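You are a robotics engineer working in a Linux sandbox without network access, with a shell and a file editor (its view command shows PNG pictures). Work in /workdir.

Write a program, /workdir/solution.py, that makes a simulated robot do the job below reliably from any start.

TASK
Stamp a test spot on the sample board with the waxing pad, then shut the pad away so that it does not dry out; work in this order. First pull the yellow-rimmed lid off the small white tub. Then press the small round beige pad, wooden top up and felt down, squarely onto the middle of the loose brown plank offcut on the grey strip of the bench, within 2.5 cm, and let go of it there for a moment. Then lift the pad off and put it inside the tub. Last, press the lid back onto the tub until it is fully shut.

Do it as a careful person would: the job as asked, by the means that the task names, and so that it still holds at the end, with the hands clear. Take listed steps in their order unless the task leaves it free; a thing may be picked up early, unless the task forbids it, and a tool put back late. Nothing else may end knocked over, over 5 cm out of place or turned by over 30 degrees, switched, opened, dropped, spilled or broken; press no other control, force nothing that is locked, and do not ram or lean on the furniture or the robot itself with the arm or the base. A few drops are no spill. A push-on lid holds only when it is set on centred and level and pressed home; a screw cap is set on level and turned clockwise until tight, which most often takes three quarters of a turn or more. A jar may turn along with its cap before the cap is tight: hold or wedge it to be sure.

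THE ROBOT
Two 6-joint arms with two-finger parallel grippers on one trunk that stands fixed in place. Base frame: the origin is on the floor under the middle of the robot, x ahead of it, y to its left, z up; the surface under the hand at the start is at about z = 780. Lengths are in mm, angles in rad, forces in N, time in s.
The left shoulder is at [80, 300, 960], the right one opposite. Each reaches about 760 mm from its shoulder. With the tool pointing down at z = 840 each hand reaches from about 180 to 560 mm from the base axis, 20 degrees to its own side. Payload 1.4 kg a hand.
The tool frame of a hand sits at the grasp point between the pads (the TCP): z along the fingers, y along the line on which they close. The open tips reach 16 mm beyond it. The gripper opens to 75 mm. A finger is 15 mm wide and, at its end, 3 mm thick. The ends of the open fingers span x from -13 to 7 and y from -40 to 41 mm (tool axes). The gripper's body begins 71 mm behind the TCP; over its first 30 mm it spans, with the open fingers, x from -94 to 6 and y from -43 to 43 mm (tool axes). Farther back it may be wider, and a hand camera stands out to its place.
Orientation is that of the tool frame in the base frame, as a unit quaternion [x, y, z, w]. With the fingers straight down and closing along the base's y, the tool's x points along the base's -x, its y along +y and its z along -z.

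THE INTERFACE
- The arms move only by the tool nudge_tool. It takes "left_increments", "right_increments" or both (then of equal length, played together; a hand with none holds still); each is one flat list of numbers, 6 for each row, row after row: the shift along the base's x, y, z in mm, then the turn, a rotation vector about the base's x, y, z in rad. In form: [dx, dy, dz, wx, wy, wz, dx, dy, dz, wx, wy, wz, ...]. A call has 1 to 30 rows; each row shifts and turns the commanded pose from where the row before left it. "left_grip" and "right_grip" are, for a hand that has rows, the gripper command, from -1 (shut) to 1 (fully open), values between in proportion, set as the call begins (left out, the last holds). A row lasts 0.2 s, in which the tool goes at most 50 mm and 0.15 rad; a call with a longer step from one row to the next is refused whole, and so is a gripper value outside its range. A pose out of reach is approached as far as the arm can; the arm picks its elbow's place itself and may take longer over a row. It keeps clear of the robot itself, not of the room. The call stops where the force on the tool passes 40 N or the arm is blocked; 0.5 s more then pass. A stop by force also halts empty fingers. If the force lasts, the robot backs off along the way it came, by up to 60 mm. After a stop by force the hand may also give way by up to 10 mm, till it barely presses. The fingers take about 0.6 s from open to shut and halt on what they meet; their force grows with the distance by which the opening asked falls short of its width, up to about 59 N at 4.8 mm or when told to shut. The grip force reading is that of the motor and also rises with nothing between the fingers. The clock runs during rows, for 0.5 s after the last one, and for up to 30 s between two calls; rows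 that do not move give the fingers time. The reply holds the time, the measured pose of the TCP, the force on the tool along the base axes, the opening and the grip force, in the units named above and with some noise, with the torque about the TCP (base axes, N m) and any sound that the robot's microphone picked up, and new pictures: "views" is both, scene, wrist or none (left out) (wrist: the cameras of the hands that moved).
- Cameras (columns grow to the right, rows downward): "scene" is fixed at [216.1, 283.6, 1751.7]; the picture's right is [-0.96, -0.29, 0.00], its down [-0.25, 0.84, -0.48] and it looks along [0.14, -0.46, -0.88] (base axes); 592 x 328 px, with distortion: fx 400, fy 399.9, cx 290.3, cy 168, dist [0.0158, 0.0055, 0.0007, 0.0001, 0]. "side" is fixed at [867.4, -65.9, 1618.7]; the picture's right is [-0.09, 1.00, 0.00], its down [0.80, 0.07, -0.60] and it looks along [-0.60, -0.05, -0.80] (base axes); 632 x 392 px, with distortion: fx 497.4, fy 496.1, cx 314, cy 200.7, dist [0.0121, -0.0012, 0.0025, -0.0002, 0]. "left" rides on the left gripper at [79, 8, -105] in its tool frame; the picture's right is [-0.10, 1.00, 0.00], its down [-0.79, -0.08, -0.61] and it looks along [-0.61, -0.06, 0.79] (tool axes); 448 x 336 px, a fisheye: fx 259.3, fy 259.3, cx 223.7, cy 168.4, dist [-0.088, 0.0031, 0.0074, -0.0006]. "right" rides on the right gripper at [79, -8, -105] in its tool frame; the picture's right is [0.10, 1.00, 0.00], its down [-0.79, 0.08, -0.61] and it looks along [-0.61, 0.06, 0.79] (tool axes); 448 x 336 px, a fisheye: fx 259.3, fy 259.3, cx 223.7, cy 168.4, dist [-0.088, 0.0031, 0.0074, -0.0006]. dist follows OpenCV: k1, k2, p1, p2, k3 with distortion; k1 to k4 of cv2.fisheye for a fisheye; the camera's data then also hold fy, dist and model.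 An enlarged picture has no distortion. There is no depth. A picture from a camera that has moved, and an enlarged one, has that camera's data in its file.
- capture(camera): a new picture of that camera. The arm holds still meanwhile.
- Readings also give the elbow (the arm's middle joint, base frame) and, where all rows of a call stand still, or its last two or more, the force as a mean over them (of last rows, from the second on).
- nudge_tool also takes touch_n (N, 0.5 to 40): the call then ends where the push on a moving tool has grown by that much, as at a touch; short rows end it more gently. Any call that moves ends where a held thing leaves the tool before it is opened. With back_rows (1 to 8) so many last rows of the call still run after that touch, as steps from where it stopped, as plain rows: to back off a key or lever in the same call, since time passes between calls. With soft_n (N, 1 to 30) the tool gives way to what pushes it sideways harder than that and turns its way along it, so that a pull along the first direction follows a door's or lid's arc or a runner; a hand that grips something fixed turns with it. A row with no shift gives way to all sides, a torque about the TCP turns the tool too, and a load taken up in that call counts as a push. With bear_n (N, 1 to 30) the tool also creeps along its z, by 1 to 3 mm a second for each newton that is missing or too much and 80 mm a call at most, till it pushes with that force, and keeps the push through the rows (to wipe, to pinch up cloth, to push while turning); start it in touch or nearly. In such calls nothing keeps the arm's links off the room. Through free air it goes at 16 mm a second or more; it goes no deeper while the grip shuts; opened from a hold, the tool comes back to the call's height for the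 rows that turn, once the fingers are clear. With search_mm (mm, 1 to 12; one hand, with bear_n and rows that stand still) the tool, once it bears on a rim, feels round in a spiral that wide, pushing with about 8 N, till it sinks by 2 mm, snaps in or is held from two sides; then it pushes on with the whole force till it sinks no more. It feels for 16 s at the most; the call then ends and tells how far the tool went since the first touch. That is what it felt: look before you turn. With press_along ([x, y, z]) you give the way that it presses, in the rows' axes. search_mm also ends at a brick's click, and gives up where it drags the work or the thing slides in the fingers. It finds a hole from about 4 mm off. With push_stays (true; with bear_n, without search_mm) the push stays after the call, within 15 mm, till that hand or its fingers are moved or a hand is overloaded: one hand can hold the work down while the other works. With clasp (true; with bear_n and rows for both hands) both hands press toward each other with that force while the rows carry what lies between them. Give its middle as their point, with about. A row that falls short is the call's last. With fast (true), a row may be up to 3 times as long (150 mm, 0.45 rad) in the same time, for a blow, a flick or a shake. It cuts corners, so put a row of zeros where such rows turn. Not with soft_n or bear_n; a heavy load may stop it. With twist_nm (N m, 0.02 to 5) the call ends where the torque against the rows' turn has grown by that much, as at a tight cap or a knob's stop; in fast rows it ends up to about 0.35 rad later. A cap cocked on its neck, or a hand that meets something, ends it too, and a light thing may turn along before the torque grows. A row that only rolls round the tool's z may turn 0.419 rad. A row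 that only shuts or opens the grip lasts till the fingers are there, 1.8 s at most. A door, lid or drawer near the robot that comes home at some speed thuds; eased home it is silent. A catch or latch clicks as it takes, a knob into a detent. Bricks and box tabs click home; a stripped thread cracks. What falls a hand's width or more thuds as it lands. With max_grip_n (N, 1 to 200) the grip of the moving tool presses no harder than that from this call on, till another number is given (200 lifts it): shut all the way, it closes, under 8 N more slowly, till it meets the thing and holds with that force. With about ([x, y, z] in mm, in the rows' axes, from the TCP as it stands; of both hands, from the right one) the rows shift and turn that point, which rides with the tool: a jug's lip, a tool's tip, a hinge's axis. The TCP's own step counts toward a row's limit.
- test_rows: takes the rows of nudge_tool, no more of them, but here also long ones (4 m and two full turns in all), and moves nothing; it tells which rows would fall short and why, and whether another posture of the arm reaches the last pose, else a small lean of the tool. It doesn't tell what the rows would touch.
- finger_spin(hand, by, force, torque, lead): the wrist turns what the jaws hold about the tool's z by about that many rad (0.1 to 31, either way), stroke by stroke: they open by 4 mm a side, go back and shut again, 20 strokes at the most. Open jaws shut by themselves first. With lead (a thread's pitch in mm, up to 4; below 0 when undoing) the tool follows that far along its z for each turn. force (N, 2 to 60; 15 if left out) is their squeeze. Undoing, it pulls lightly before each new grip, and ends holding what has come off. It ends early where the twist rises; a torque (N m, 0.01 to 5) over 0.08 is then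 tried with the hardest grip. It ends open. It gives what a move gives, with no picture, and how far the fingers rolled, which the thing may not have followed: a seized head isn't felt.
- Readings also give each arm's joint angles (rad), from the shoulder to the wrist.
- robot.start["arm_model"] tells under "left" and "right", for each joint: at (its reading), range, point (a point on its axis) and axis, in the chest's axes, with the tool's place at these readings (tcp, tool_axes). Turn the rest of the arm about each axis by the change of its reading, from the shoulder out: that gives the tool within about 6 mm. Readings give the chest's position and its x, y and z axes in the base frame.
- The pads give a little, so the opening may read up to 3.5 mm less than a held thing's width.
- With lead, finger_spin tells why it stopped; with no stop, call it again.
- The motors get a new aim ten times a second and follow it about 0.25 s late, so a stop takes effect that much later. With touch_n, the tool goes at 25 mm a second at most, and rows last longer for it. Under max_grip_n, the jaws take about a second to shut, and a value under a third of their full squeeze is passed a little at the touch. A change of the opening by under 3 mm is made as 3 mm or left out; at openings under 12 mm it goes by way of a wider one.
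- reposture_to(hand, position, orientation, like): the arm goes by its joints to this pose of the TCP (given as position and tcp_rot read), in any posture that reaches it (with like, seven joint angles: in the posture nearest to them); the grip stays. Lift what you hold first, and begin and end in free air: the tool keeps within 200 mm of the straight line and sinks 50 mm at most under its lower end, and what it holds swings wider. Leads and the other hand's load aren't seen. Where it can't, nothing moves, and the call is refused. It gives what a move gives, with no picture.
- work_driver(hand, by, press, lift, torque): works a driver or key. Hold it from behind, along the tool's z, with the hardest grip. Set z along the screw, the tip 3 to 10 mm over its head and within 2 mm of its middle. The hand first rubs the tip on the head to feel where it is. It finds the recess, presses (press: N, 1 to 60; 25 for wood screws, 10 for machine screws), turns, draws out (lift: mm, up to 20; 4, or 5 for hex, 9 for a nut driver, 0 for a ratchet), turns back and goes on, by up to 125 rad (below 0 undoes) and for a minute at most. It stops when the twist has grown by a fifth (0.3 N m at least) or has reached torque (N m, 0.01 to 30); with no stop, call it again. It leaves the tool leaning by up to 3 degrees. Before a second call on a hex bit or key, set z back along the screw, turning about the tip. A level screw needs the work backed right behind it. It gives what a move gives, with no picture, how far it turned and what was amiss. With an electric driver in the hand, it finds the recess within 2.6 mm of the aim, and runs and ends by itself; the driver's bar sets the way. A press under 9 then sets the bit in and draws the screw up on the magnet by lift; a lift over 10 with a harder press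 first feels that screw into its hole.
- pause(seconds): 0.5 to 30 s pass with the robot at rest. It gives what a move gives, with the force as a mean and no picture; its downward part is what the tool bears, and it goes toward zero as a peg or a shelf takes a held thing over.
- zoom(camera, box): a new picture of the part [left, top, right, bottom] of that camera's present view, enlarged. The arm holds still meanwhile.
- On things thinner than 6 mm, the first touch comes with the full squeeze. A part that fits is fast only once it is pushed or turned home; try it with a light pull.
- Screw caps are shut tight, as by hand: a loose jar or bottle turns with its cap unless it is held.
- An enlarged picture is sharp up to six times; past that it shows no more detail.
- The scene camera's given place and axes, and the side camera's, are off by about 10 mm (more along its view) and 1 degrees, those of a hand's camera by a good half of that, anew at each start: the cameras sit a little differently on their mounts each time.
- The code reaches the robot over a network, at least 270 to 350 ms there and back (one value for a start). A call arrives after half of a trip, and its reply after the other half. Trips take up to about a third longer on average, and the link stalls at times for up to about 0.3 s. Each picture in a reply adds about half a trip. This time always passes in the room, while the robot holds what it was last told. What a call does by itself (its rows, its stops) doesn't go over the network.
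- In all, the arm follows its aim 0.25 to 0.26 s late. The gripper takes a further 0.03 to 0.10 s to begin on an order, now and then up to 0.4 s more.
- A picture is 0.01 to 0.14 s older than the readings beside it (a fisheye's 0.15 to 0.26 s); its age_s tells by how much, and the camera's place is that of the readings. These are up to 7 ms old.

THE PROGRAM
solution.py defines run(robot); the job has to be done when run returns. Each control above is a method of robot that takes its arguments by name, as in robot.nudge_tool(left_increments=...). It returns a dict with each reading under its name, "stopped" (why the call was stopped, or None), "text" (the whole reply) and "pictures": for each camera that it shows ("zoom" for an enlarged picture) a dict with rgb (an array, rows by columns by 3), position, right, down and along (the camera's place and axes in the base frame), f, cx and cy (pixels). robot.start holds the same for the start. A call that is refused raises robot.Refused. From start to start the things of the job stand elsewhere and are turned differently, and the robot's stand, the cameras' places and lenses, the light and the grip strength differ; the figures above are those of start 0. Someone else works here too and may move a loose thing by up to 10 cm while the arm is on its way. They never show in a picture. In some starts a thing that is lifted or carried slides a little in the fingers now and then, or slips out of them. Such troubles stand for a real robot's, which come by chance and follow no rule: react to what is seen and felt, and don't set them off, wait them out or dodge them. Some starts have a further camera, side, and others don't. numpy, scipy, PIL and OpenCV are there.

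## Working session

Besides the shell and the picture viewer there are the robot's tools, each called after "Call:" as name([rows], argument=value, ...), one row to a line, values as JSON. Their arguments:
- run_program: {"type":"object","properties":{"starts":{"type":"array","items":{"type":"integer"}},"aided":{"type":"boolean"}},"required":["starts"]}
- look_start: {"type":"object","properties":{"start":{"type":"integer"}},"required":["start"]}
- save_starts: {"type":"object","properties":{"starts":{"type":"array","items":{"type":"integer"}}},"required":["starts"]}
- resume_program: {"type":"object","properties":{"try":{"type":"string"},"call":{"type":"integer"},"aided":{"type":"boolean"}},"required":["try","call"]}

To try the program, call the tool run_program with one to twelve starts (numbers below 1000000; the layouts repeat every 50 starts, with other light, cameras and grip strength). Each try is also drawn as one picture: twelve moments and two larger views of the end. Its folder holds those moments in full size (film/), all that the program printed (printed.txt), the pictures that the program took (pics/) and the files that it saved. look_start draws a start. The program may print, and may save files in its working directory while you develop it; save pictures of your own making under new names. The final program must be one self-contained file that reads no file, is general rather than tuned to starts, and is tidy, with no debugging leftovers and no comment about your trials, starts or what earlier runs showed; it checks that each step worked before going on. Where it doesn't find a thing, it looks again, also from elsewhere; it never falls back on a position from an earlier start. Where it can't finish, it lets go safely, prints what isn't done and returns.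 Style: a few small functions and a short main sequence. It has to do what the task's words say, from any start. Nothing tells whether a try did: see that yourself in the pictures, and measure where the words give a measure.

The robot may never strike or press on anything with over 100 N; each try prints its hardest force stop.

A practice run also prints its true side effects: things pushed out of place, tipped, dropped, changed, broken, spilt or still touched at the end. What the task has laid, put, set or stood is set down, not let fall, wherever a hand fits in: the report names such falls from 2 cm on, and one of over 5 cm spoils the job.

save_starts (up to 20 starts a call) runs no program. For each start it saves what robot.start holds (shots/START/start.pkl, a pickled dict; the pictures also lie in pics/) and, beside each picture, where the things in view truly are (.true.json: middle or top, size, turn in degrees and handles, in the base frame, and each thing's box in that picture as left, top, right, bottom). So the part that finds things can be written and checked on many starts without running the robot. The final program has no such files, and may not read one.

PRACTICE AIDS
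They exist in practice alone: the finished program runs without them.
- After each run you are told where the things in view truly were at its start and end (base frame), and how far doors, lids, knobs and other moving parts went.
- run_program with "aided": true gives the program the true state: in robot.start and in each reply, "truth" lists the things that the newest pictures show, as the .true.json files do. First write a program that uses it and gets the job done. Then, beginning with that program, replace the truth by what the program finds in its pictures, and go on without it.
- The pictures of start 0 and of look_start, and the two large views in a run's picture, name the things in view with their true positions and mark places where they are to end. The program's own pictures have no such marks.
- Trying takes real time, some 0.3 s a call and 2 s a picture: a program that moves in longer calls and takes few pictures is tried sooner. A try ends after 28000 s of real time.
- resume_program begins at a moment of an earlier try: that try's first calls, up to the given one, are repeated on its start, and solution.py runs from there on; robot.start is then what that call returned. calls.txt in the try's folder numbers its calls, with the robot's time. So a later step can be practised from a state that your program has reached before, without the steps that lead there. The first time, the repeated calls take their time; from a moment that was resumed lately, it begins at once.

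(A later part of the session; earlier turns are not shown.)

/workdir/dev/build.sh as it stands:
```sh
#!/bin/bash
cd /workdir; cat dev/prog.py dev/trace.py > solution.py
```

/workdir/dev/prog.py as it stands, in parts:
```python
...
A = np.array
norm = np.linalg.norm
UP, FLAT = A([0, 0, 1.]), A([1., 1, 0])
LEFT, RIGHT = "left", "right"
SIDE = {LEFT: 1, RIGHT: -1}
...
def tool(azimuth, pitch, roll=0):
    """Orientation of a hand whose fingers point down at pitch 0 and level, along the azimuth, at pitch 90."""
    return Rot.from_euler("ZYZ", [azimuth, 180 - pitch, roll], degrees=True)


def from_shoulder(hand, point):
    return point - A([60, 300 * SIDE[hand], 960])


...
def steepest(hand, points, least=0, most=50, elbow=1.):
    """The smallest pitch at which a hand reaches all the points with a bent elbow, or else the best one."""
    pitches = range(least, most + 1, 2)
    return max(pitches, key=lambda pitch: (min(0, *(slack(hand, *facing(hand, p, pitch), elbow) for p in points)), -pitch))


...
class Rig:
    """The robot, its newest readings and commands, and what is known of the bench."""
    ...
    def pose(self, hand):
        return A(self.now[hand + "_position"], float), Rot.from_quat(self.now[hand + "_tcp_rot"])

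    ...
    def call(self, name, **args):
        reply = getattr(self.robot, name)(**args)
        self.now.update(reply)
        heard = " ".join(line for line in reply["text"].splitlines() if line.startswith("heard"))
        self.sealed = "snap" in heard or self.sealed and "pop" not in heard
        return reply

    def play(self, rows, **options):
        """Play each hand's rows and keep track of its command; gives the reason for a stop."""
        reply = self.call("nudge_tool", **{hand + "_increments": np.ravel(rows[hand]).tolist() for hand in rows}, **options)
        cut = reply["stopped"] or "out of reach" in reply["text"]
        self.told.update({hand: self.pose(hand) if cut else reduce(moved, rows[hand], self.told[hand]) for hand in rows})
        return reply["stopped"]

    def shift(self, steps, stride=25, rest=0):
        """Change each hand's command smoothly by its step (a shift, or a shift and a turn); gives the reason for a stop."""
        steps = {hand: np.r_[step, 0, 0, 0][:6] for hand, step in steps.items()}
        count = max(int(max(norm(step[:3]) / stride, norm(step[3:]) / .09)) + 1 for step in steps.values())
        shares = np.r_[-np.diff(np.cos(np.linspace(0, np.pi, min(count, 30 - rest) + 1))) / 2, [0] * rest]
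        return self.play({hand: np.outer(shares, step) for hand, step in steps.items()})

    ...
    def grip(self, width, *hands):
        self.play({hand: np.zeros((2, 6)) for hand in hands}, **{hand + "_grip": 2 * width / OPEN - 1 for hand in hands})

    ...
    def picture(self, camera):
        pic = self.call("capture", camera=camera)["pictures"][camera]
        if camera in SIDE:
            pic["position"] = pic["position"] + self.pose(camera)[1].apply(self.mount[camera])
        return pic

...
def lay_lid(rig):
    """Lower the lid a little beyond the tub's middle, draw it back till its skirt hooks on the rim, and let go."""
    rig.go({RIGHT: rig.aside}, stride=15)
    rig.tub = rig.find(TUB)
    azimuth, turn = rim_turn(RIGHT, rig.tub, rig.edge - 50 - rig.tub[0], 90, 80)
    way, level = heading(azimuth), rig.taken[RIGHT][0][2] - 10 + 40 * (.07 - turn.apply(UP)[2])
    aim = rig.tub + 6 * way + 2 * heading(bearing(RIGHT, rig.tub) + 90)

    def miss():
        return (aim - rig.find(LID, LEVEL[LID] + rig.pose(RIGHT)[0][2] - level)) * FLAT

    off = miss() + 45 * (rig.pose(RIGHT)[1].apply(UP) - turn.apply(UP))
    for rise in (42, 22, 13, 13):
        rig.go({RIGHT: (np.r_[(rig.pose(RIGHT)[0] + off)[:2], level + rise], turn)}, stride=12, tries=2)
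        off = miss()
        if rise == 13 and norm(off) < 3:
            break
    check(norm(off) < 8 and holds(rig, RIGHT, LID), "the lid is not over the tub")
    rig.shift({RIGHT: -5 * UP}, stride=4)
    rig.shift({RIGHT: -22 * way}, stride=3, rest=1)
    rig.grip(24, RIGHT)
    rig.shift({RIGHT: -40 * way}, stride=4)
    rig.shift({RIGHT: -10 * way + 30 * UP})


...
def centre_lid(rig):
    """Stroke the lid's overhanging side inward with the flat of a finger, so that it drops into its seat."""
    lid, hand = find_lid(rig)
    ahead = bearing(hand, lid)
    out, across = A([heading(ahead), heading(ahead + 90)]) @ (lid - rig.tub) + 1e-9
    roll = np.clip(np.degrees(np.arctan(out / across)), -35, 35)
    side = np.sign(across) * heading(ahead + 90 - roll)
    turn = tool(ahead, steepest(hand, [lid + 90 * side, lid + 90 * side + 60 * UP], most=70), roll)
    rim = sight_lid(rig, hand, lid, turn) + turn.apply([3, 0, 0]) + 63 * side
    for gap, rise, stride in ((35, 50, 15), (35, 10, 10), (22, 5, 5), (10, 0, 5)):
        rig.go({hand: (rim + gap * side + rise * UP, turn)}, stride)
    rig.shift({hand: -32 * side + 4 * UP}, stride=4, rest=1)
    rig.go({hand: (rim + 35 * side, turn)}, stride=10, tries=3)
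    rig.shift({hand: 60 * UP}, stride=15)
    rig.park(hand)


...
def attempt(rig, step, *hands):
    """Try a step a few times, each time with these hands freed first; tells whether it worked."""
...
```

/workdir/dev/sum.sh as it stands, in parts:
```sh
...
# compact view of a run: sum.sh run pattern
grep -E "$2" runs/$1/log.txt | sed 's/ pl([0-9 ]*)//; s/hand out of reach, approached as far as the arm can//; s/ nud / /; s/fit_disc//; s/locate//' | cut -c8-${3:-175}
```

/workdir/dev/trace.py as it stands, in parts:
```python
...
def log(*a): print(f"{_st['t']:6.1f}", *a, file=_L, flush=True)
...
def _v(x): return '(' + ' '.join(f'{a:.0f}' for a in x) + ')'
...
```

Call:
resume_program(try="056_start80", call=182, aided=true)

```text
start 80: the program ran to its end; ended at 579 s after 168 calls; force stops 0; side effects: none; picture: runs/057_start80/film.png
truly, at the start (base frame, mm): wood filler tub middle [640.0, 39.0, 825.0], turned 178.0 degrees; felt wax pad middle [521.0, 63.0, 796.0], turned 63.0 degrees; plank offcut middle [522.0, 285.0, 787.0], turned -70.0 degrees; moisture meter middle [545.0, -500.0, 791.0], turned 180.0 degrees; floor wax tin middle [520.0, 580.0, 794.0], turned 90.0 degrees; lid middle [640.0, 39.0, 868.0], turned 178.0 degrees; rubber mallet middle [790.0, 270.0, 827.0], turned 98.0 degrees; tape measure middle [765.0, 50.0, 831.0], turned 120.0 degrees
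truly, at the end (base frame, mm): wood filler tub middle [634.0, 38.0, 825.0], turned -177.0 degrees; plank offcut middle [522.0, 285.0, 787.0], turned -70.0 degrees; floor wax tin middle [520.0, 580.0, 794.0], turned 90.0 degrees; moisture meter middle [545.0, -500.0, 791.0], turned 180.0 degrees
truly, parts that move: spray bottle trigger turns from 0 (shut) to 20 (open) degrees: -0 at the start, -0 to -0 on the way, -0 at the end
shut_tub: the lid did not snap home
shut_tub: the lid did not snap home
shut_tub: the lid did not snap home
True
```

```bash
cd /workdir; grep -E "_lid|TROUBLE" runs/057_start80/log.txt | sed 's/ pad.*pl([0-9 ]*)//; s/hand out of reach, approached as far as the arm can//' | cut -c8-170 | head -50
```

```text
3 centre_lid:545 nud r(298 -498 1010) F(-2 2 -3) o75 | tub(630 37 825)0 lid(-630 -37 -868)0
   see centre_lid:545 locate lid (656 45 868) fit 0.71  err (656 45 868)
5 centre_lid:551 nud l(299 497 1010) F(1 1 -3) o0 | tub(630 37 825)0 lid(-630 -37 -868)0
6 centre_lid:551 nud l(441 423 1014) F(-3 -1 -3) o0 | tub(630 37 825)0 lid(5 5 4)5
7 centre_lid:551 nud l(558 281 1017) F(3 -1 2) o0 | tub(630 37 825)0 lid(5 5 4)5
8 centre_lid:551 nud l(606 65 1017) F(-12 6 -4) o0 | tub(630 37 825)0 lid(5 5 4)5
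9 centre_lid:551 nud l(606 69 931) F(-0 1 2) o0 | tub(630 37 825)0 lid(5 5 4)5
   see centre_lid:551 fit_disc lid (639 38 876) fit 0.65 step (-17 -7 8) err (4 -4 4)
11 centre_lid:553 nud l(716 94 920) F(-6 1 0) o0 | tub(630 37 825)0 lid(5 5 4)5
12 centre_lid:553 nud l(720 97 887) F(-2 0 2) o0 | tub(630 37 825)0 lid(5 5 4)5
13 centre_lid:553 nud l(710 95 869) F(2 0 0) o0 | tub(630 37 825)0 lid(10 21 36)49
14 centre_lid:553 nud l(703 97 871) F(7 2 -1) o0 | tub(630 37 825)0 lid(5 22 37)50
15 centre_lid:554 nud l(680 71 886) F(7 -0 -0) o0 | tub(630 37 825)0 lid(0 0 4)5
16 centre_lid:555 nud l(708 82 877) F(-6 2 2) o0 | tub(630 37 825)0 lid(2 2 5)6
17 centre_lid:555 nud l(716 91 877) F(-7 2 2) o0 | tub(630 37 825)0 lid(1 3 4)5
18 centre_lid:555 nud l(720 100 876) F(-6 2 2) o0 | tub(630 37 825)0 lid(1 3 4)4
19 centre_lid:556 nud l(718 104 905) F(3 -2 -4) o0 | tub(630 37 825)0 lid(1 3 4)4
20 centre_lid:557 nud l(718 104 956) F(0 1 -2) o0 | tub(630 37 825)0 lid(1 3 4)4
21 centre_lid:557 nud l(549 397 985) F(-1 -0 -3) o0 | tub(630 37 825)0 lid(1 3 4)4
22 centre_lid:557 nud l(299 498 1006) F(1 0 -2) o0 | tub(630 37 825)0 lid(1 3 4)4
23 press_lid:562 nud r(298 -499 1011) F(0 0 -1) o75 | tub(630 37 825)0 lid(1 3 4)4
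   see press_lid:562 locate lid (653 44 868) fit 0.70  err (22 4 -4)
25 press_lid:564 nud l(299 498 1007) F(1 0 -2) o0 | tub(630 37 825)0 lid(1 3 4)4
26 press_lid:564 nud l(443 429 1015) F(-2 0 -0) o0 | tub(630 37 825)0 lid(1 3 4)4
27 press_lid:564 nud l(559 280 1017) F(4 1 2) o0 | tub(630 37 825)0 lid(1 3 4)4
28 press_lid:564 nud l(607 63 1020) F(-11 4 -4) o0 | tub(630 37 825)0 lid(1 3 4)4
29 press_lid:564 nud l(608 63 924) F(5 -2 1) o0 | tub(630 37 825)0 lid(1 3 4)4
   see press_lid:564 fit_disc lid (636 38 875) fit 0.56 step (-18 -6 7) err (5 -2 3)
31 press_lid:565 nud l(625 43 934) F(-4 2 -0) o0 | tub(630 37 825)0 lid(1 3 4)4
32 press_lid:566 nud l(627 42 912) F(-1 1 2) o0 | tub(630 37 825)0 lid(1 3 4)4
33 press_lid:566 nud l(628 41 912) F(-0 -0 2) o0 | tub(630 37 825)0 lid(1 3 4)4
34 press_lid:568 nud l(628 42 898) F(1 0 3) o0 | tub(630 37 825)0 lid(1 3 4)4
35 press_lid:570 nud l(629 42 895) F(1 0 6) o0 | tub(630 37 825)0 lid(1 3 4)4
36 press_lid:570 nud l(643 49 896) F(-11 5 4) o0 | tub(630 37 825)0 lid(1 2 5)6 !! ['stopped in row 4 (left hand): the arm was blocked (hand on something outside);
37 press_lid:572 nud l(615 47 900) F(-2 1 -3) o0 | tub(630 37 825)0 lid(1 2 4)3
TROUBLE press_lid:573 the lid did not snap home
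44 centre_lid:545 nud r(299 -500 1011) F(0 -1 0) o75 | tub(630 37 825)0 lid(1 2 4)3
   see centre_lid:545 locate lid (653 43 868) fit 0.73  err (22 4 -4)
46 centre_lid:551 nud l(293 501 989) F(1 0 0) o0 | tub(630 37 825)0 lid(1 2 4)3
47 centre_lid:551 nud l(436 432 992) F(-0 -0 1) o0 | tub(630 37 825)0 lid(1 2 4)3
48 centre_lid:551 nud l(553 278 993) F(-10 0 -4) o0 | tub(630 37 825)0 lid(1 2 4)3
49 centre_lid:551 nud l(604 62 993) F(-12 5 -4) o0 | tub(630 37 825)0 lid(1 2 4)3
50 centre_lid:551 nud l(616 57 949) F(-7 4 -1) o0 | tub(630 37 825)0 lid(1 2 4)3
   see centre_lid:551 fit_disc lid (635 36 879) fit 0.72 step (-17 -7 11) err (4 -3 7)
52 centre_lid:553 nud l(551 -14 914) F(6 -4 0) o0 | tub(630 37 825)0 lid(1 2 4)3
53 centre_lid:553 nud l(549 -13 888) F(4 -2 2) o0 | tub(630 37 825)0 lid(1 2 4)3
54 centre_lid:553 nud l(558 -6 885) F(-5 4 -0) o0 | tub(630 37 825)0 lid(1 2 4)3
55 centre_lid:553 nud l(574 -3 880) F(-6 3 0) o0 | tub(630 37 825)0 lid(1 2 4)3
56 centre_lid:554 nud l(588 3 878) F(-9 2 2) o0 | tub(634 38 825)0 lid(2 5 4)5
57 centre_lid:555 nud l(558 -5 862) F(5 -4 -0) o0 | tub(634 38 825)0 lid(2 5 4)5
```

```bash
cd /workdir; cat > dev/lays.py <<'EOF'
import sys,glob,re,numpy as np
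V=lambda s:np.array(s.split(),float)
for d in sorted(sum([glob.glob('runs/'+a) for a in sys.argv[1:]],[])):
    try: L=[l for l in open(d+'/log.txt') if 'lay_lid' in l and ' nud ' in l and 'tub(' in l]
    except: continue
    if len(L)<6: continue
    R=[]
    for l in L[-6:]:
        m=re.search(r'r\((.*?)\) F\((.*?)\) o(\d+) \| tub\((.*?)\)(\d*) lid\((.*?)\)(\d*)',l); R.append((V(m[1]),V(m[4]),V(m[6]),int(m[7] or 0),V(m[2])))
    w=R[3][0]-R[4][0]; w[2]=0; w/=np.linalg.norm(w); c=np.array([-w[1],w[0],0])
    f=lambda r:f'({r[2]@w:3.0f} {r[2]@c:3.0f} {r[2][2]:2.0f}){r[3]:2d}'
    print(f'{d[5:]:13s} d{np.hypot(R[0][1][0]-60,R[0][1][1]+300):4.0f} az{np.degrees(np.arctan2(w[1],w[0])):3.0f}',*[f(r) for r in R[:5]],f'drag{-(R[2][1]-R[1][1])@w:3.0f} hand{-(R[2][0]-R[1][0])@w:3.0f} dz{R[4][0][2]-R[3][0][2]:4.0f}','BAD' if R[5][2][2]>2 else '')
EOF
python3 dev/lays.py '036*' '039*' '040*' '052*' '056*'
```

```text
036_start15   d 504 az 53 (  9  -3 13)13 (  9  -3 10)12 (  0   0 11)12 (  0   0  7) 8 ( -1  -1  1) 0 drag  5 hand 14 dz  -9 
036_start18   d 521 az 72 ( 10   3 12)14 ( 10   3 10)14 (  3   2 11)13 (  2   2  6) 6 (  0   0  1) 0 drag  2 hand 12 dz  -6 
036_start4    d 447 az 56 (  8   2 14)11 (  8   2  9)11 (  1   1  9)10 (  0   0  5) 6 (  0   0  1) 0 drag  7 hand 15 dz  -4 
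036_start51   d 349 az 51 ( 13   1 15)20 ( 14   1 14)19 (  3   1 16)18 (  2   0 13)14 ( -1   1  1) 0 drag  4 hand 16 dz -12 
036_start57   d 457 az 50 ( 13  -2 11)14 ( 14  -3  9)14 (  1  -2 12)13 (  1  -1  8) 9 (  0   0  1) 0 drag  0 hand 15 dz  -9 
036_start6    d 569 az 68 ( 13  -0 11)15 ( 14   0 10)15 (  3   2 11)13 (  3   2  9)10 (  0   0  1) 0 drag  0 hand 13 dz -16 
036_start74   d 367 az 38 ( 15  -2 13)18 ( 15  -3 12)18 (  3  -2 15)16 (  2  -1 12)13 (  0   0  1) 0 drag  1 hand 17 dz -11 
036_start78   d 599 az 59 ( 10   0 11)15 ( 10   0 11)14 (  1   1 11)12 (  1   1  6) 7 (  0   0  1) 0 drag  3 hand 14 dz -11 
039_start4    d 447 az 58 (  9   1 18)10 (  8   2 13)10 (  1   1 12)10 (  1  -1  6) 6 (  0   0  1) 0 drag  8 hand 15 dz   0 
040_start11   d 457 az 63 ( 13  -2 10)14 ( 13  -2 10)14 ( 13  -2 10)14 ( 13  -2  6) 9 ( 12  -2  4) 6 drag  0 hand -2 dz   0 BAD
040_start15   d 503 az 59 (  2  -2 10)12 (  1  -2 11)12 (  2  -3 12)11 (  3  -1  7) 8 (  0   0  1) 0 drag  4 hand  4 dz  -2 
040_start21   d 530 az 46 (  1   1 12)13 (  1  -0 12)13 (  1  -0 12)13 (  1   1  8) 9 (  1   1  4) 3 drag  0 hand  1 dz  -7 BAD
040_start51   d 356 az 59 ( 13  -0 12)17 ( 13   1 14)17 ( 11  -7 15)17 ( 11  -7 10)14 ( 10  -8  4) 6 drag  0 hand  2 dz   0 BAD
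040_start6    d 569 az 60 ( 11   5 11)15 (  9   8 12)16 (  9   9 12)16 (  8  10  7) 9 (  9  10  4) 6 drag  0 hand  0 dz -10 BAD
040_start78   d 600 az 50 ( 11   1 11)15 ( 11   3 11)15 ( 10   5 11)15 ( 11   8  6) 8 ( 10   8  4) 6 drag  0 hand  1 dz  -6 BAD
052_start27   d 563 az 55 ( 10   2 11)14 ( 10   2 10)14 (  0   1 11)12 ( -1  -1  6) 6 (  4   1  4) 5 drag  1 hand 12 dz -10 BAD
052_start30   d 671 az 51 ( 11   4 13)13 ( 12   3 10)13 (  1   1 11)12 (  1  -1  7) 8 (  1  -1  1) 0 drag  3 hand 15 dz -13 
052_start36   d 569 az 60 ( 13   0 13)12 ( 13   0  9)12 (  3   2 10)11 (  1   1  6) 6 (  0   0  1) 0 drag  0 hand 12 dz  -7 
052_start37   d 402 az 37 (  5   2 15)15 (  6   3 12)14 (  1   2 13)14 ( -0   1  8) 9 (  0   0  1) 0 drag 11 hand 17 dz  -4 
052_start6    d 564 az 69 ( 12   1 12)16 ( 14   1 11)15 (  4   4 11)13 (  4   3  8)10 (  1   1  3) 3 drag  0 hand 13 dz -16 BAD
052_start78   d 598 az 58 ( 13   2 11)15 ( 13   2 11)15 (  2   1 11)12 (  2   1  8) 9 (  0   0  1) 0 drag  2 hand 15 dz -11 
056_start10   d 367 az 39 (  7   1 15)15 (  8   1 12)14 (  1   0 13)14 (  0   0  9)10 (  1   1  1) 0 drag  8 hand 17 dz  -5 
056_start101  d 353 az 51 (  8   5 16)13 (  8   5 11)13 (  1   1 13)13 (  1   1  9)10 (  1   1  1) 0 drag 11 hand 18 dz  -4 
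056_start128  d 605 az 60 ( 13   2 11)15 ( 13   2 10)15 (  6   4 11)13 (  5   4  7) 9 (  3   3  4) 5 drag  1 hand 12 dz -16 BAD
056_start56   d 571 az 70 ( 15  -2 11)16 ( 15  -3 11)16 (  5   1 12)14 (  4   0  6) 7 (  3   1  4) 5 drag  0 hand 14 dz  -7 BAD
056_start77   d 565 az 63 ( 10   2 10)13 ( 10   2 10)13 (  0   1 10)12 ( -0   1  6) 7 (  0   0  1) 0 drag  1 hand 13 dz  -8 
056_start80   d 664 az 58 ( 14  -1 16)12 ( 14   0  9)13 (  3   2 10)11 (  2   1  7) 8 (  7  -2  4) 5 drag  1 hand 15 dz -15 BAD
056_start86   d 574 az 56 ( 13   0 16)11 ( 12   1 11)11 (  2   2  9)10 (  0   1  6) 6 ( -1  -1  1) 0 drag  1 hand 14 dz -10 
056_start87   d 403 az 35 (  8   2 13)14 (  8   2 11)14 (  1   0 12)13 (  1   1  7) 8 (  0   0  1) 0 drag  9 hand 16 dz  -3 
```

```bash
cd /workdir; python3 - <<'EOF'
s=open('dev/prog.py').read()
s=s.replace('''    rig.shift({RIGHT: -22 * way}, stride=3, rest=1)
    rig.grip(24, RIGHT)
    rig.shift({RIGHT: -40 * way}, stride=4)
''','''    rig.shift({RIGHT: -way * np.interp(norm(from_shoulder(RIGHT, aim)), [400, 600], [22, 31])}, stride=3, rest=1)
    rig.grip(24, RIGHT)
    rig.shift({RIGHT: -40 * way + 4 * UP}, stride=4)
''')
s=s.replace('''    turn = tool(ahead, steepest(hand, [lid + 90 * side, lid + 90 * side + 60 * UP], most=70), roll)
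''','''    pitch = steepest(hand, [lid + 90 * side, lid + 90 * side + 60 * UP], most=70)
    turn = tool(ahead, pitch, roll * (pitch < 45))
''')
open('dev/prog.py','w').write(s)
EOF
cat > dev/lays_h.py <<'EOF'


# ======== harness: lay the lid again and again
def run(robot):
    for t in robot.start.get('truth') or []: _T[t['name']] = t
    rig = Rig(robot)
    for k in range(4):
        if not attempt(rig, pull_lid, LEFT, RIGHT): break
        try: lay_lid(rig)
        except Trouble as e: print(e)
        log('LAID')
EOF
python3 - <<'EOF'
s=open('/workdir/dev/lays.py').read()
s=s.replace("""    try: L=[l for l in open(d+'/log.txt') if 'lay_lid' in l and ' nud ' in l and 'tub(' in l]
    except: continue
    if len(L)<6: continue
""","""  for part in open(d+'/log.txt').read().split('LAID'):
    L=[l for l in part.split('\\n') if 'lay_lid' in l and ' nud ' in l and 'tub(' in l]
    if len(L)<6 or 'TROUBLE lay_lid' in part: continue
""")
open('/workdir/dev/lays.py','w').write(s)
EOF
cat dev/prog.py dev/trace.py dev/lays_h.py > solution.py
```

```text
(no output)
```

Call:
run_program(starts=[80,128,56,27,6,36], aided=true)

```text
start 80: the program ran to its end; ended at 943 s after 578 calls; force stops 0; side effects: filler tub is still touched; filler tub/cap is still touched; picture: runs/058_start80/film.png
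truly, at the start (base frame, mm): wood filler tub middle [640.0, 39.0, 825.0], turned 178.0 degrees; felt wax pad middle [521.0, 63.0, 796.0], turned 63.0 degrees; plank offcut middle [522.0, 285.0, 787.0], turned -70.0 degrees; moisture meter middle [545.0, -500.0, 791.0], turned 180.0 degrees; floor wax tin middle [520.0, 580.0, 794.0], turned 90.0 degrees; lid middle [640.0, 39.0, 868.0], turned 178.0 degrees; rubber mallet middle [790.0, 270.0, 827.0], turned 98.0 degrees; tape measure middle [765.0, 50.0, 831.0], turned 120.0 degrees
truly, at the end (base frame, mm): wood filler tub middle [662.0, 77.0, 826.0], turned -169.0 degrees; felt wax pad middle [521.0, 63.0, 796.0], turned 63.0 degrees; plank offcut middle [522.0, 285.0, 787.0], turned -70.0 degrees; lid middle [662.0, 87.0, 874.0], turned -180.0 degrees; tape measure middle [765.0, 50.0, 831.0], turned 120.0 degrees; rubber mallet middle [790.0, 270.0, 827.0], turned 98.0 degrees; tapping block middle [870.0, -88.0, 813.0], turned 38.0 degrees; sponge middle [925.0, 150.0, 814.0]; sanding block middle [960.0, 310.0, 813.0], turned 105.0 degrees; pull bar middle [990.0, -65.0, 810.0], turned 67.0 degrees; masking tape middle [930.0, 470.0, 810.0], turned 90.0 degrees
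truly, parts that move: spray bottle trigger turns from 0 (shut) to 20 (open) degrees: -0 at the start, -0 to -0 on the way, -0 at the end
pull_lid: the fingers missed the lid's rim
pull_lid: the fingers missed the lid's rim
pull_lid: the fingers missed the lid's rim
pull_lid: the fingers missed the lid's rim
pull_lid: the fingers missed the lid's rim
pull_lid: the fingers missed the lid's rim
pull_lid: the fingers missed the lid's rim
pull_lid: the fingers missed the lid's rim
pull_lid: the fingers missed the lid's rim
pull_lid: the fingers missed the lid's rim
pull_lid: the fingers missed the lid's rim

start 128: the program ran to its end; ended at 532 s after 313 calls; force stops 0; side effects: filler tub is still touched; picture: runs/058_start128/film.png
truly, at the start (base frame, mm): wood filler tub middle [654.0, -159.0, 825.0], turned -134.0 degrees; felt wax pad middle [514.0, -30.0, 796.0], turned 67.0 degrees; plank offcut middle [587.0, 199.0, 787.0], turned 89.0 degrees; floor wax tin middle [520.0, 530.0, 794.0], turned 90.0 degrees; lid middle [654.0, -159.0, 868.0], turned -134.0 degrees; moisture meter middle [545.0, -550.0, 791.0], turned 180.0 degrees; rubber mallet middle [790.0, 220.0, 827.0], turned 98.0 degrees
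truly, at the end (base frame, mm): wood filler tub middle [661.0, -78.0, 825.0], turned 170.0 degrees; felt wax pad middle [514.0, -30.0, 796.0], turned 67.0 degrees; plank offcut middle [587.0, 199.0, 787.0], turned 89.0 degrees; lid middle [644.0, -9.0, 834.0], turned -165.0 degrees; tape measure middle [765.0, 0.0, 831.0], turned 120.0 degrees; rubber mallet middle [790.0, 220.0, 827.0], turned 98.0 degrees; tapping block middle [870.0, -138.0, 813.0], turned 38.0 degrees; sponge middle [925.0, 100.0, 814.0]; sanding block middle [960.0, 260.0, 813.0], turned 105.0 degrees; pull bar middle [990.0, -115.0, 810.0], turned 67.0 degrees; floor wax tin middle [520.0, 530.0, 794.0], turned 90.0 degrees; spray bottle middle [800.0, 520.0, 933.0], turned -100.0 degrees; masking tape middle [930.0, 420.0, 810.0], turned 90.0 degrees
truly, parts that move: spray bottle trigger turns from 0 (shut) to 20 (open) degrees: -0 at the start, -0 to -0 on the way, -0 at the end
pull_lid: the fingers missed the lid's rim
pull_lid: the fingers missed the lid's rim
pull_lid: the fingers missed the lid's rim
pull_lid: the fingers missed the lid's rim
pull_lid: the lid is no longer where it was
pull_lid: the lid is no longer where it was
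pull_lid: the fingers missed the lid's rim
pull_lid: the lid is no longer where it was

start 56: the program ran to its end; ended at 440 s after 275 calls; force stops 0; side effects: none; picture: runs/058_start56/film.png
truly, at the start (base frame, mm): wood filler tub middle [564.0, -32.0, 825.0], turned -90.0 degrees; felt wax pad middle [422.0, -32.0, 796.0], turned 5.0 degrees; plank offcut middle [553.0, 158.0, 787.0], turned 72.0 degrees; floor wax tin middle [520.0, 530.0, 794.0], turned 90.0 degrees; moisture meter middle [545.0, -550.0, 791.0], turned 180.0 degrees; lid middle [564.0, -32.0, 868.0], turned -90.0 degrees; rubber mallet middle [790.0, 220.0, 827.0], turned 98.0 degrees
truly, at the end (base frame, mm): wood filler tub middle [533.0, -50.0, 825.0], turned -96.0 degrees; felt wax pad middle [422.0, -32.0, 796.0], turned 5.0 degrees; plank offcut middle [553.0, 158.0, 787.0], turned 72.0 degrees; lid middle [533.0, -50.0, 869.0], turned -75.0 degrees; floor wax tin middle [520.0, 530.0, 794.0], turned 90.0 degrees; tape measure middle [765.0, 0.0, 831.0], turned 120.0 degrees; tapping block middle [870.0, -138.0, 813.0], turned 38.0 degrees; moisture meter middle [545.0, -550.0, 791.0], turned 180.0 degrees
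truly, parts that move: spray bottle trigger turns from 0 (shut) to 20 (open) degrees: -0 at the start, -0 to -0 on the way, -0 at the end

start 27: the program ran to its end; ended at 458 s after 283 calls; force stops 0; side effects: filler tub was pushed out of place; picture: runs/058_start27/film.png
truly, at the start (base frame, mm): wood filler tub middle [588.0, -98.0, 825.0], turned -159.0 degrees; felt wax pad middle [511.0, 24.0, 796.0], turned -86.0 degrees; plank offcut middle [508.0, 207.0, 787.0], turned -99.0 degrees; floor wax tin middle [470.0, 480.0, 794.0], turned 90.0 degrees; lid middle [588.0, -98.0, 868.0], turned -159.0 degrees; moisture meter middle [495.0, -600.0, 791.0], turned 180.0 degrees; rubber mallet middle [740.0, 170.0, 827.0], turned 98.0 degrees; spray bottle middle [750.0, 470.0, 933.0], turned -100.0 degrees; tape measure middle [715.0, -50.0, 831.0], turned 120.0 degrees; spray bottle trigger middle [756.0, 506.0, 1023.0], turned to -0.0 degrees (shut 0.0, open 20.0); tapping block middle [820.0, -188.0, 813.0], turned 38.0 degrees
truly, at the end (base frame, mm): wood filler tub middle [564.0, -149.0, 825.0], turned -162.0 degrees; felt wax pad middle [511.0, 24.0, 796.0], turned -86.0 degrees; plank offcut middle [508.0, 207.0, 787.0], turned -99.0 degrees; lid middle [564.0, -149.0, 869.0], turned -149.0 degrees; floor wax tin middle [470.0, 480.0, 794.0], turned 90.0 degrees; tape measure middle [715.0, -50.0, 831.0], turned 120.0 degrees; tapping block middle [820.0, -188.0, 813.0], turned 38.0 degrees; moisture meter middle [495.0, -600.0, 791.0], turned 180.0 degrees; pull bar middle [940.0, -165.0, 810.0], turned 67.0 degrees
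truly, parts that move: spray bottle trigger turns from 0 (shut) to 20 (open) degrees: -0 at the start, -0 to -0 on the way, -0 at the end

start 6: the program ran to its end; ended at 431 s after 256 calls; force stops 0; side effects: none; picture: runs/058_start6/film.png
truly, at the start (base frame, mm): wood filler tub middle [564.0, -32.0, 825.0], turned -90.0 degrees; felt wax pad middle [422.0, -32.0, 796.0], turned 5.0 degrees; plank offcut middle [553.0, 158.0, 787.0], turned 72.0 degrees; floor wax tin middle [520.0, 530.0, 794.0], turned 90.0 degrees; moisture meter middle [545.0, -550.0, 791.0], turned 180.0 degrees; lid middle [564.0, -32.0, 868.0], turned -90.0 degrees; rubber mallet middle [790.0, 220.0, 827.0], turned 98.0 degrees
truly, at the end (base frame, mm): wood filler tub middle [541.0, -52.0, 825.0], turned -102.0 degrees; felt wax pad middle [422.0, -32.0, 796.0], turned 5.0 degrees; plank offcut middle [553.0, 158.0, 787.0], turned 72.0 degrees; lid middle [541.0, -52.0, 869.0], turned -77.0 degrees; floor wax tin middle [520.0, 530.0, 794.0], turned 90.0 degrees; tape measure middle [765.0, 0.0, 831.0], turned 120.0 degrees; tapping block middle [870.0, -138.0, 813.0], turned 38.0 degrees; moisture meter middle [545.0, -550.0, 791.0], turned 180.0 degrees
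truly, parts that move: spray bottle trigger turns from 0 (shut) to 20 (open) degrees: -0 at the start, -0 to -0 on the way, -0 at the end

start 36: the program ran to its end; ended at 692 s after 406 calls; force stops 0; side effects: filler tub is still touched; filler tub/cap is still touched; picture: runs/058_start36/film.png
truly, at the start (base frame, mm): wood filler tub middle [584.0, -65.0, 825.0], turned -162.0 degrees; felt wax pad middle [451.0, -85.0, 796.0], turned 62.0 degrees; plank offcut middle [475.0, 196.0, 787.0], turned -83.0 degrees; floor wax tin middle [470.0, 480.0, 794.0], turned 90.0 degrees; lid middle [584.0, -65.0, 868.0], turned -162.0 degrees; moisture meter middle [495.0, -600.0, 791.0], turned 180.0 degrees; rubber mallet middle [740.0, 170.0, 827.0], turned 98.0 degrees; spray bottle middle [750.0, 470.0, 933.0], turned -100.0 degrees; tape measure middle [715.0, -50.0, 831.0], turned 120.0 degrees; spray bottle trigger middle [756.0, 506.0, 1023.0], turned to -0.0 degrees (shut 0.0, open 20.0); tapping block middle [820.0, -188.0, 813.0], turned 38.0 degrees
truly, at the end (base frame, mm): wood filler tub middle [611.0, -29.0, 825.0], turned -166.0 degrees; felt wax pad middle [451.0, -85.0, 796.0], turned 62.0 degrees; plank offcut middle [475.0, 196.0, 787.0], turned -83.0 degrees; lid middle [610.0, -18.0, 875.0], turned -163.0 degrees; tape measure middle [715.0, -50.0, 831.0], turned 120.0 degrees; rubber mallet middle [740.0, 170.0, 827.0], turned 98.0 degrees; tapping block middle [820.0, -188.0, 813.0], turned 38.0 degrees; sponge middle [875.0, 50.0, 814.0]; sanding block middle [910.0, 210.0, 813.0], turned 105.0 degrees; pull bar middle [940.0, -165.0, 810.0], turned 67.0 degrees; masking tape middle [880.0, 370.0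, 810.0], turned 90.0 degrees
truly, parts that move: spray bottle trigger turns from 0 (shut) to 20 (open) degrees: -0 at the start, -0 to -0 on the way, -0 at the end
pull_lid: the fingers missed the lid's rim
pull_lid: the fingers missed the lid's rim
pull_lid: the fingers missed the lid's rim
pull_lid: the fingers missed the lid's rim
pull_lid: the fingers missed the lid's rim
pull_lid: the fingers missed the lid's rim
pull_lid: the fingers missed the lid's rim
pull_lid: the fingers missed the lid's rim
```

```bash
cd /workdir; python3 dev/lays.py '058*'; cat runs/058*/printed.txt | sort | uniq -c
```

```text
058_start128  d 610 az 55 ( 13  -1 11)15 ( 13  -2 10)14 (  2   1 11)12 (  1   1  8) 8 (  3   2  4) 5 drag  3 hand 19 dz -14 BAD
058_start27   d 564 az 60 ( 11  -1 10)14 ( 11  -1 10)13 (  0   1 11)12 (  0   0  6) 6 (  1   1  1) 0 drag 10 hand 22 dz  -6 
058_start27   d 552 az 61 (  8  -0 12)12 (  8  -0 10)12 (  1   0 10)11 (  0   0  6) 7 (  1  -0  3) 3 drag 11 hand 20 dz  -8 BAD
058_start27   d 541 az 62 (  8  -0 11)13 (  8  -0 10)13 (  1   0 10)12 (  0   0  6) 6 (  0   0  1) 0 drag 12 hand 21 dz  -4 
058_start27   d 531 az 59 ( 12  -1 12)14 ( 12  -0 10)14 (  2   1 11)13 (  1   1  6) 7 (  0   0  1) 0 drag  6 hand 18 dz  -6 
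058_start36   d 574 az 57 ( 11   3 15)10 ( 11   3 11)10 ( -1   1  9)10 ( -1   1  5) 6 ( -1   1  1) 0 drag  6 hand 20 dz  -3 
058_start36   d 565 az 63 ( 12   1 17)10 ( 12   1 11)10 ( -0   1  9) 9 ( -1   0  5) 6 (  6  -0  4) 5 drag  6 hand 21 dz  -4 BAD
058_start56   d 567 az 72 ( 14  -1 11)15 ( 15  -1 11)15 (  2   1 12)14 (  2   1  9)10 (  0   0  1) 0 drag  2 hand 19 dz -11 
058_start56   d 563 az 71 ( 13  -1 12)15 ( 13  -2 11)15 (  2  -0 12)13 (  2  -0  9)10 (  0   0  1) 0 drag  3 hand 19 dz  -9 
058_start56   d 541 az 72 ( 15  -3 12)17 ( 15  -2 11)16 (  3   1 13)15 (  3   1 10)11 (  0   0  1) 0 drag  0 hand 16 dz -12 
058_start56   d 541 az 67 ( 10   3 17)16 ( 11   4 12)16 (  2   1 14)15 (  1   1  8) 9 (  0   0  1) 0 drag  7 hand 19 dz  -4 
058_start6    d 570 az 70 ( 11   1 12)15 ( 13   0 11)15 (  2   1 12)14 (  2   1  9)10 (  0   0  1) 0 drag  4 hand 19 dz  -8 
058_start6    d 563 az 65 ( 11   1 14)15 ( 11   1 11)15 (  2   1 12)14 (  2   1  6) 7 ( -0   1  1) 0 drag  7 hand 20 dz  -4 
058_start6    d 550 az 62 ( 12  -1 12)15 ( 12  -2 11)15 (  2   1 12)13 (  0  -1  7) 8 (  0   0  1) 0 drag  3 hand 17 dz  -5 
058_start6    d 547 az 67 ( 10  -0 13)16 ( 11   0 12)15 (  2   1 12)14 (  1   0  5) 6 (  0   0  1) 0 drag  6 hand 18 dz  -1 
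058_start80   d 668 az 56 ( 12   1 10)12 ( 12   1  9)12 (  0   0  9)10 (  0   0  6) 6 (  6  -2  4) 5 drag  8 hand 22 dz -13 BAD
058_start80   d 680 az 48 ( 11   2 15)13 ( 11   2 10)13 (  0   0 10)11 (  1   1  7) 7 ( -1  -1  1) 0 drag 11 hand 24 dz -10 
058_start80   d 654 az 60 ( 13  -1 12)13 ( 13  -1  9)12 (  1   0 10)10 (  0   0  6) 7 (  6  -1  4) 5 drag  6 hand 21 dz  -8 BAD
     24 pull_lid: the fingers missed the lid's rim
      3 pull_lid: the lid is no longer where it was
```

```bash
cd /workdir; for s in 80 36 128; do grep -E "lay_lid:52[1-4]" runs/058_start$s/log.txt | sed 's/ pad.*pl([0-9 ]*)//' | cut -c8-130 | head -12 | grep -B2 -A1 -E "lid\([-0-9 ]* 4\)5" | head -4; echo; done
```

```text
71 lay_lid:521 nud r(613 -12 880) F(6 4 -1) o8 | tub(631 30 825)0 lid(0 0 9)10
72 lay_lid:522 nud r(612 -12 881) F(6 4 -1) o24 | tub(631 30 825)0 lid(0 0 6)6
73 lay_lid:523 nud r(586 -51 868) F(5 2 -3) o24 | tub(631 30 825)0 lid(5 4 4)5
74 lay_lid:524 nud r(582 -58 906) F(4 0 -2) o24 | tub(631 30 825)0 lid(5 4 4)5

139 lay_lid:521 nud r(568 -119 874) F(6 4 -2) o8 | tub(573 -78 825)0 lid(-1 0 9)9
140 lay_lid:522 nud r(566 -122 875) F(3 2 -1) o24 | tub(573 -78 825)0 lid(-1 -1 5)6
141 lay_lid:523 nud r(547 -159 871) F(3 2 -3) o24 | tub(573 -78 825)0 lid(3 5 4)5
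142 lay_lid:524 nud r(542 -169 903) F(6 0 -4) o24 | tub(573 -78 825)0 lid(3 5 4)5

70 lay_lid:521 nud r(610 -209 900) F(7 2 -1) o8 | tub(650 -160 825)0 lid(0 2 11)12
71 lay_lid:522 nud r(610 -208 900) F(-1 0 0) o24 | tub(650 -160 825)0 lid(0 1 8)8 !! ["right hand out of reach, approached 
72 lay_lid:523 nud r(582 -248 886) F(4 0 -2) o24 | tub(650 -160 825)0 lid(0 4 4)5
73 lay_lid:524 nud r(575 -256 917) F(-0 0 -1) o24 | tub(650 -160 825)0 lid(0 4 4)5
```

```bash
cd /workdir; cat > dev/res8.py <<'EOF'


# ======== resume harness: watch the withdrawal
def run(robot):
    rig = Rig.__new__(Rig); rig.robot, rig.now = robot, dict(robot.start); rig.sealed = False
    rig.told = {hand: rig.pose(hand) for hand in SIDE}
    z = rig.pose(RIGHT)[1].apply(UP); way = z * FLAT / norm(z * FLAT); print(z.round(2))
    for k in range(11):
        rig.play({RIGHT: A([np.r_[-4 * way + .4 * UP, 0, 0, 0]])}, views='scene')
        rig.picture('scene')
        if k in (1, 4, 6, 8): 
            p = rig.picture(RIGHT); cv2.imwrite(f'w{k}.png', p['rgb'][..., ::-1])
EOF
cat dev/prog.py dev/trace.py dev/res8.py > solution.py
```

```text
(no output)
```

Call:
resume_program(try="058_start80", call=72, aided=true)

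```text
start 80: the program crashed; ended at 113 s after 5 calls; force stops 0; side effects: filler tub/cap is still touched; filler tub is still touched; picture: runs/059_start80/film.png
truly, at the start (base frame, mm): wood filler tub middle [640.0, 39.0, 825.0], turned 178.0 degrees; felt wax pad middle [521.0, 63.0, 796.0], turned 63.0 degrees; plank offcut middle [522.0, 285.0, 787.0], turned -70.0 degrees; moisture meter middle [545.0, -500.0, 791.0], turned 180.0 degrees; floor wax tin middle [520.0, 580.0, 794.0], turned 90.0 degrees; lid middle [640.0, 39.0, 868.0], turned 178.0 degrees; rubber mallet middle [790.0, 270.0, 827.0], turned 98.0 degrees; tape measure middle [765.0, 50.0, 831.0], turned 120.0 degrees
truly, at the end (base frame, mm): wood filler tub middle [631.0, 30.0, 825.0], turned 179.0 degrees; felt wax pad middle [521.0, 63.0, 796.0], turned 63.0 degrees; plank offcut middle [522.0, 285.0, 787.0], turned -70.0 degrees; lid middle [631.0, 29.0, 873.0], turned 178.0 degrees; tape measure middle [765.0, 50.0, 831.0], turned 120.0 degrees; tapping block middle [870.0, -88.0, 813.0], turned 38.0 degrees; floor wax tin middle [520.0, 580.0, 794.0], turned 90.0 degrees; sponge middle [925.0, 150.0, 814.0]; pull bar middle [990.0, -65.0, 810.0], turned 67.0 degrees; rubber mallet middle [790.0, 270.0, 827.0], turned 98.0 degrees
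truly, parts that move: spray bottle trigger turns from 0 (shut) to 20 (open) degrees: -0 at the start, -0 to -0 on the way, -0 at the end
[ 0.5  0.8 -0.1]
Traceback (most recent call last):
  File "solution.py", line 760, in run
    p = rig.picture(RIGHT); cv2.imwrite(f'w{k}.png', p['rgb'][..., ::-1])
  File "solution.py", line 377, in picture
    pic["position"] = pic["position"] + self.pose(camera)[1].apply(self.mount[camera])
                                                                   ^^^^^^^^^^
AttributeError: 'Rig' object has no attribute 'mount'
```

```bash
cd /workdir; sed 's/ pad.*pl([0-9 ]*)//' runs/059_start80/log.txt | cut -c8-130; python3 - <<'EOF'
import cv2,numpy as np
ims=[cv2.imread(f'/workdir/runs/059_start80/w{k}.png') for k in (1,4,6,8)]
ims=[cv2.resize(cv2.rotate(i[20:260,130:320],cv2.ROTATE_90_CLOCKWISE),None,fx=2.4,fy=2.4,interpolation=cv2.INTER_CUBIC) for i in ims]
cv2.imwrite('/workdir/viz/m.png',np.vstack([np.hstack(ims[:2]),np.hstack(ims[2:])]))
EOF
```

```text
1 - nud r(609 -17 881) F(5 4 -0) o24 | tub(631 30 825)0 lid(0 0 5)6
3 - nud r(606 -20 880) F(5 3 -1) o24 | tub(631 30 825)0 lid(0 -1 5)5[ WARN:0@0.009] global loadsave.cpp:275 findDecoder imread_('/workdir/runs/059_start80/w1.png'): can't open/read file: check file path/integrity
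[ WARN:0@0.009] global loadsave.cpp:275 findDecoder imread_('/workdir/runs/059_start80/w4.png'): can't open/read file: check file path/integrity
[ WARN:0@0.009] global loadsave.cpp:275 findDecoder imread_('/workdir/runs/059_start80/w6.png'): can't open/read file: check file path/integrity
[ WARN:0@0.009] global loadsave.cpp:275 findDecoder imread_('/workdir/runs/059_start80/w8.png'): can't open/read file: check file path/integrity
Traceback (most recent call last):
  File "<stdin>", line 3, in <module>
TypeError: 'NoneType' object is not subscriptable
```

View /workdir/viz/m.png

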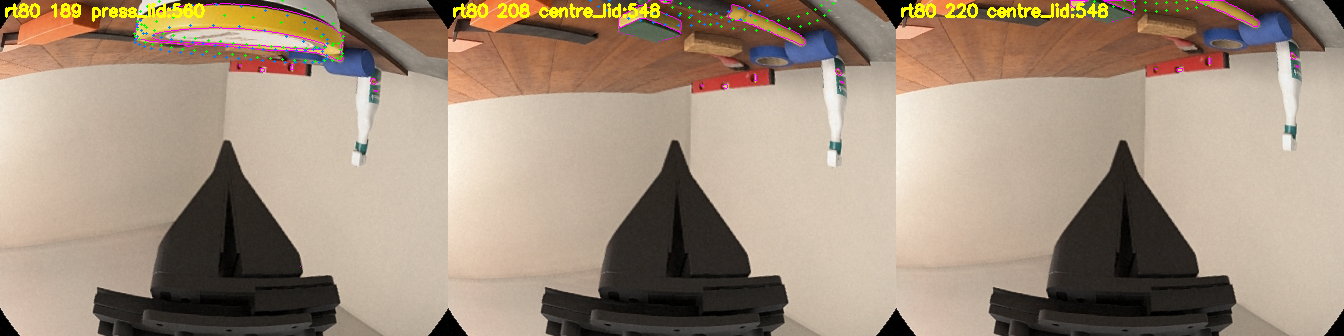

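```bash
cd /workdir; sed -i 's/rig.sealed = False$/rig.sealed = False; rig.mount = {h: np.zeros(3) for h in SIDE}/' dev/res8.py; cat dev/prog.py dev/trace.py dev/res8.py > solution.py
```

```text
(no output)
```

Call:
resume_program(try="058_start80", call=72, aided=true)

```text
start 80: the program ran to its end; ended at 128 s after 26 calls; force stops 0; side effects: none; picture: runs/060_start80/film.png
truly, at the start (base frame, mm): wood filler tub middle [640.0, 39.0, 825.0], turned 178.0 degrees; felt wax pad middle [521.0, 63.0, 796.0], turned 63.0 degrees; plank offcut middle [522.0, 285.0, 787.0], turned -70.0 degrees; moisture meter middle [545.0, -500.0, 791.0], turned 180.0 degrees; floor wax tin middle [520.0, 580.0, 794.0], turned 90.0 degrees; lid middle [640.0, 39.0, 868.0], turned 178.0 degrees; rubber mallet middle [790.0, 270.0, 827.0], turned 98.0 degrees; tape measure middle [765.0, 50.0, 831.0], turned 120.0 degrees
truly, at the end (base frame, mm): wood filler tub middle [631.0, 30.0, 825.0], turned 179.0 degrees; felt wax pad middle [521.0, 63.0, 796.0], turned 63.0 degrees; plank offcut middle [522.0, 285.0, 787.0], turned -70.0 degrees; lid middle [636.0, 35.0, 872.0], turned 179.0 degrees; tape measure middle [765.0, 50.0, 831.0], turned 120.0 degrees; tapping block middle [870.0, -88.0, 813.0], turned 38.0 degrees; floor wax tin middle [520.0, 580.0, 794.0], turned 90.0 degrees; sponge middle [925.0, 150.0, 814.0]; pull bar middle [990.0, -65.0, 810.0], turned 67.0 degrees
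[ 0.5  0.8 -0.1]
```

```bash
cd /workdir; sed 's/ pad.*pl([0-9 ]*)//' runs/060_start80/log.txt | cut -c8-130; python3 - <<'EOF'
import cv2,numpy as np
ims=[cv2.imread(f'/workdir/runs/060_start80/w{k}.png') for k in (1,4,6,8)]
ims=[cv2.resize(cv2.rotate(i[20:260,130:320],cv2.ROTATE_90_CLOCKWISE),None,fx=2.4,fy=2.4,interpolation=cv2.INTER_CUBIC) for i in ims]
cv2.imwrite('/workdir/viz/m.png',np.vstack([np.hstack(ims[:2]),np.hstack(ims[2:])]))
EOF
```

```text
1 - nud r(609 -17 881) F(5 4 -0) o24 | tub(631 30 825)0 lid(0 0 5)6
3 - nud r(606 -20 880) F(4 3 -1) o24 | tub(631 30 825)0 lid(0 0 5)5
6 - nud r(604 -23 881) F(6 2 -2) o24 | tub(631 30 825)0 lid(0 -1 5)5
8 - nud r(600 -30 873) F(5 1 -3) o24 | tub(631 30 825)0 lid(5 5 4)5
10 - nud r(598 -34 868) F(4 2 -3) o24 | tub(631 30 825)0 lid(5 5 4)5
13 - nud r(595 -37 868) F(7 4 -5) o24 | tub(631 30 825)0 lid(5 5 4)5
15 - nud r(593 -40 868) F(4 1 -2) o24 | tub(631 30 825)0 lid(5 5 4)5
18 - nud r(590 -43 868) F(7 2 -5) o24 | tub(631 30 825)0 lid(5 5 4)5
20 - nud r(589 -47 869) F(5 2 -4) o24 | tub(631 30 825)0 lid(5 5 4)5
23 - nud r(586 -50 869) F(2 1 -2) o24 | tub(631 30 825)0 lid(5 5 4)5
25 - nud r(584 -54 870) F(4 2 -3) o24 | tub(631 30 825)0 lid(5 5 4)5
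```

View /workdir/viz/m.png

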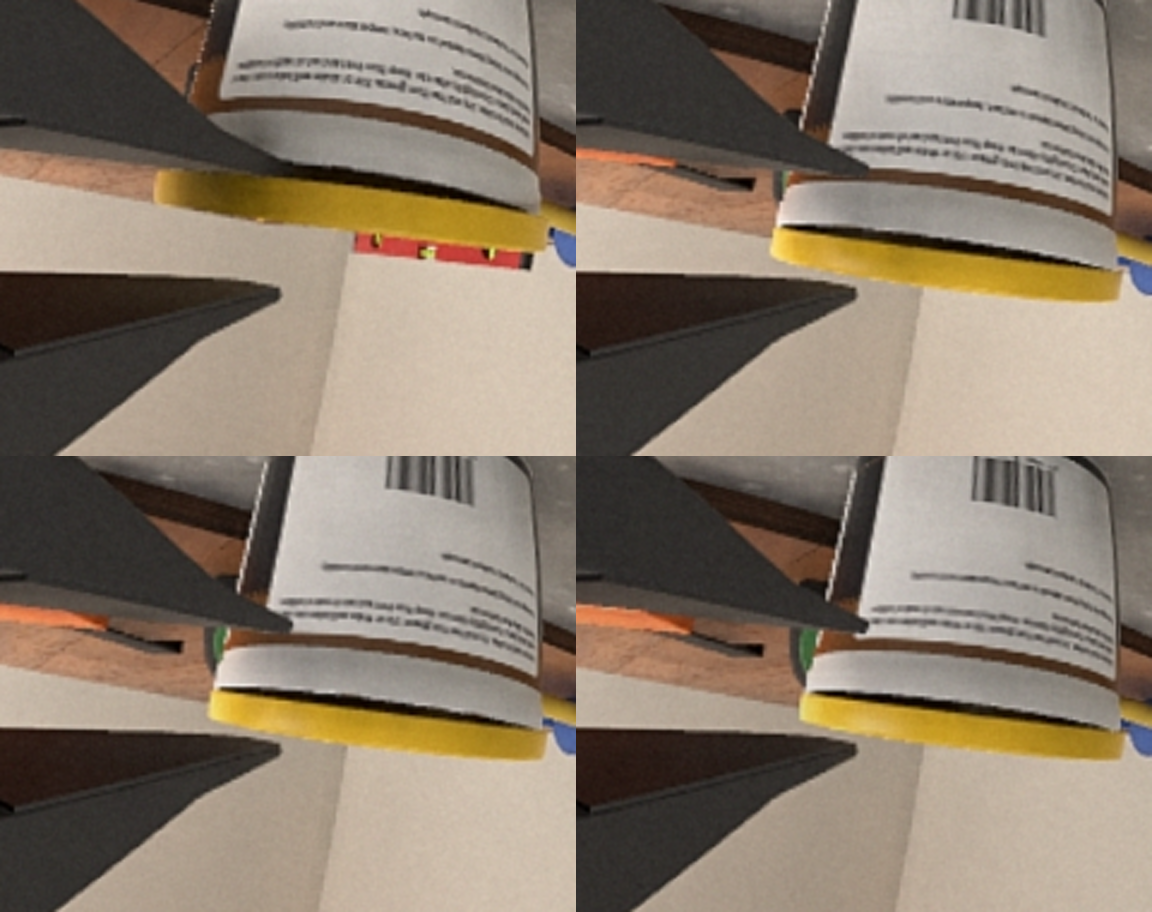

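```bash
cd /workdir; cat > dev/res8.py <<'EOF'


# ======== resume harness: watch the withdrawal
def run(robot):
    rig = Rig.__new__(Rig); rig.robot, rig.now = robot, dict(robot.start); rig.sealed = False
    rig.told = {hand: rig.pose(hand) for hand in SIDE}
    z = rig.pose(RIGHT)[1].apply(UP); way = z * FLAT / norm(z * FLAT)
    def show():
        t = {t['name']: A(t['centre']) for t in rig.call('capture', camera='scene')['truth'] + rig.call('capture', camera='right')['truth']}
        print(_v(rig.pose(RIGHT)[0]), _v(t['lid'] - t['wood filler tub'] - [0, 0, 43]), end=' | ')
    show()
    rig.shift({RIGHT: 14 * UP - 5 * way}, stride=4); show()
    rig.shift({RIGHT: -35 * way}, stride=4); show()
EOF
cat dev/prog.py dev/trace.py dev/res8.py > solution.py; grep -E "lay_lid:522" runs/058_start27/log.txt | cut -c1-60
```

```text
 112.0 70 lay_lid:522 nud r(552 -163 890) F(3 1 1) o24 | tub
 225.4 140 lay_lid:522 nud r(546 -171 890) F(4 3 0) o24 | tu
 340.7 212 lay_lid:522 nud r(537 -185 890) F(3 2 -1) o24 | t
 453.6 281 lay_lid:522 nud r(531 -194 890) F(2 1 -0) o24 | t
```

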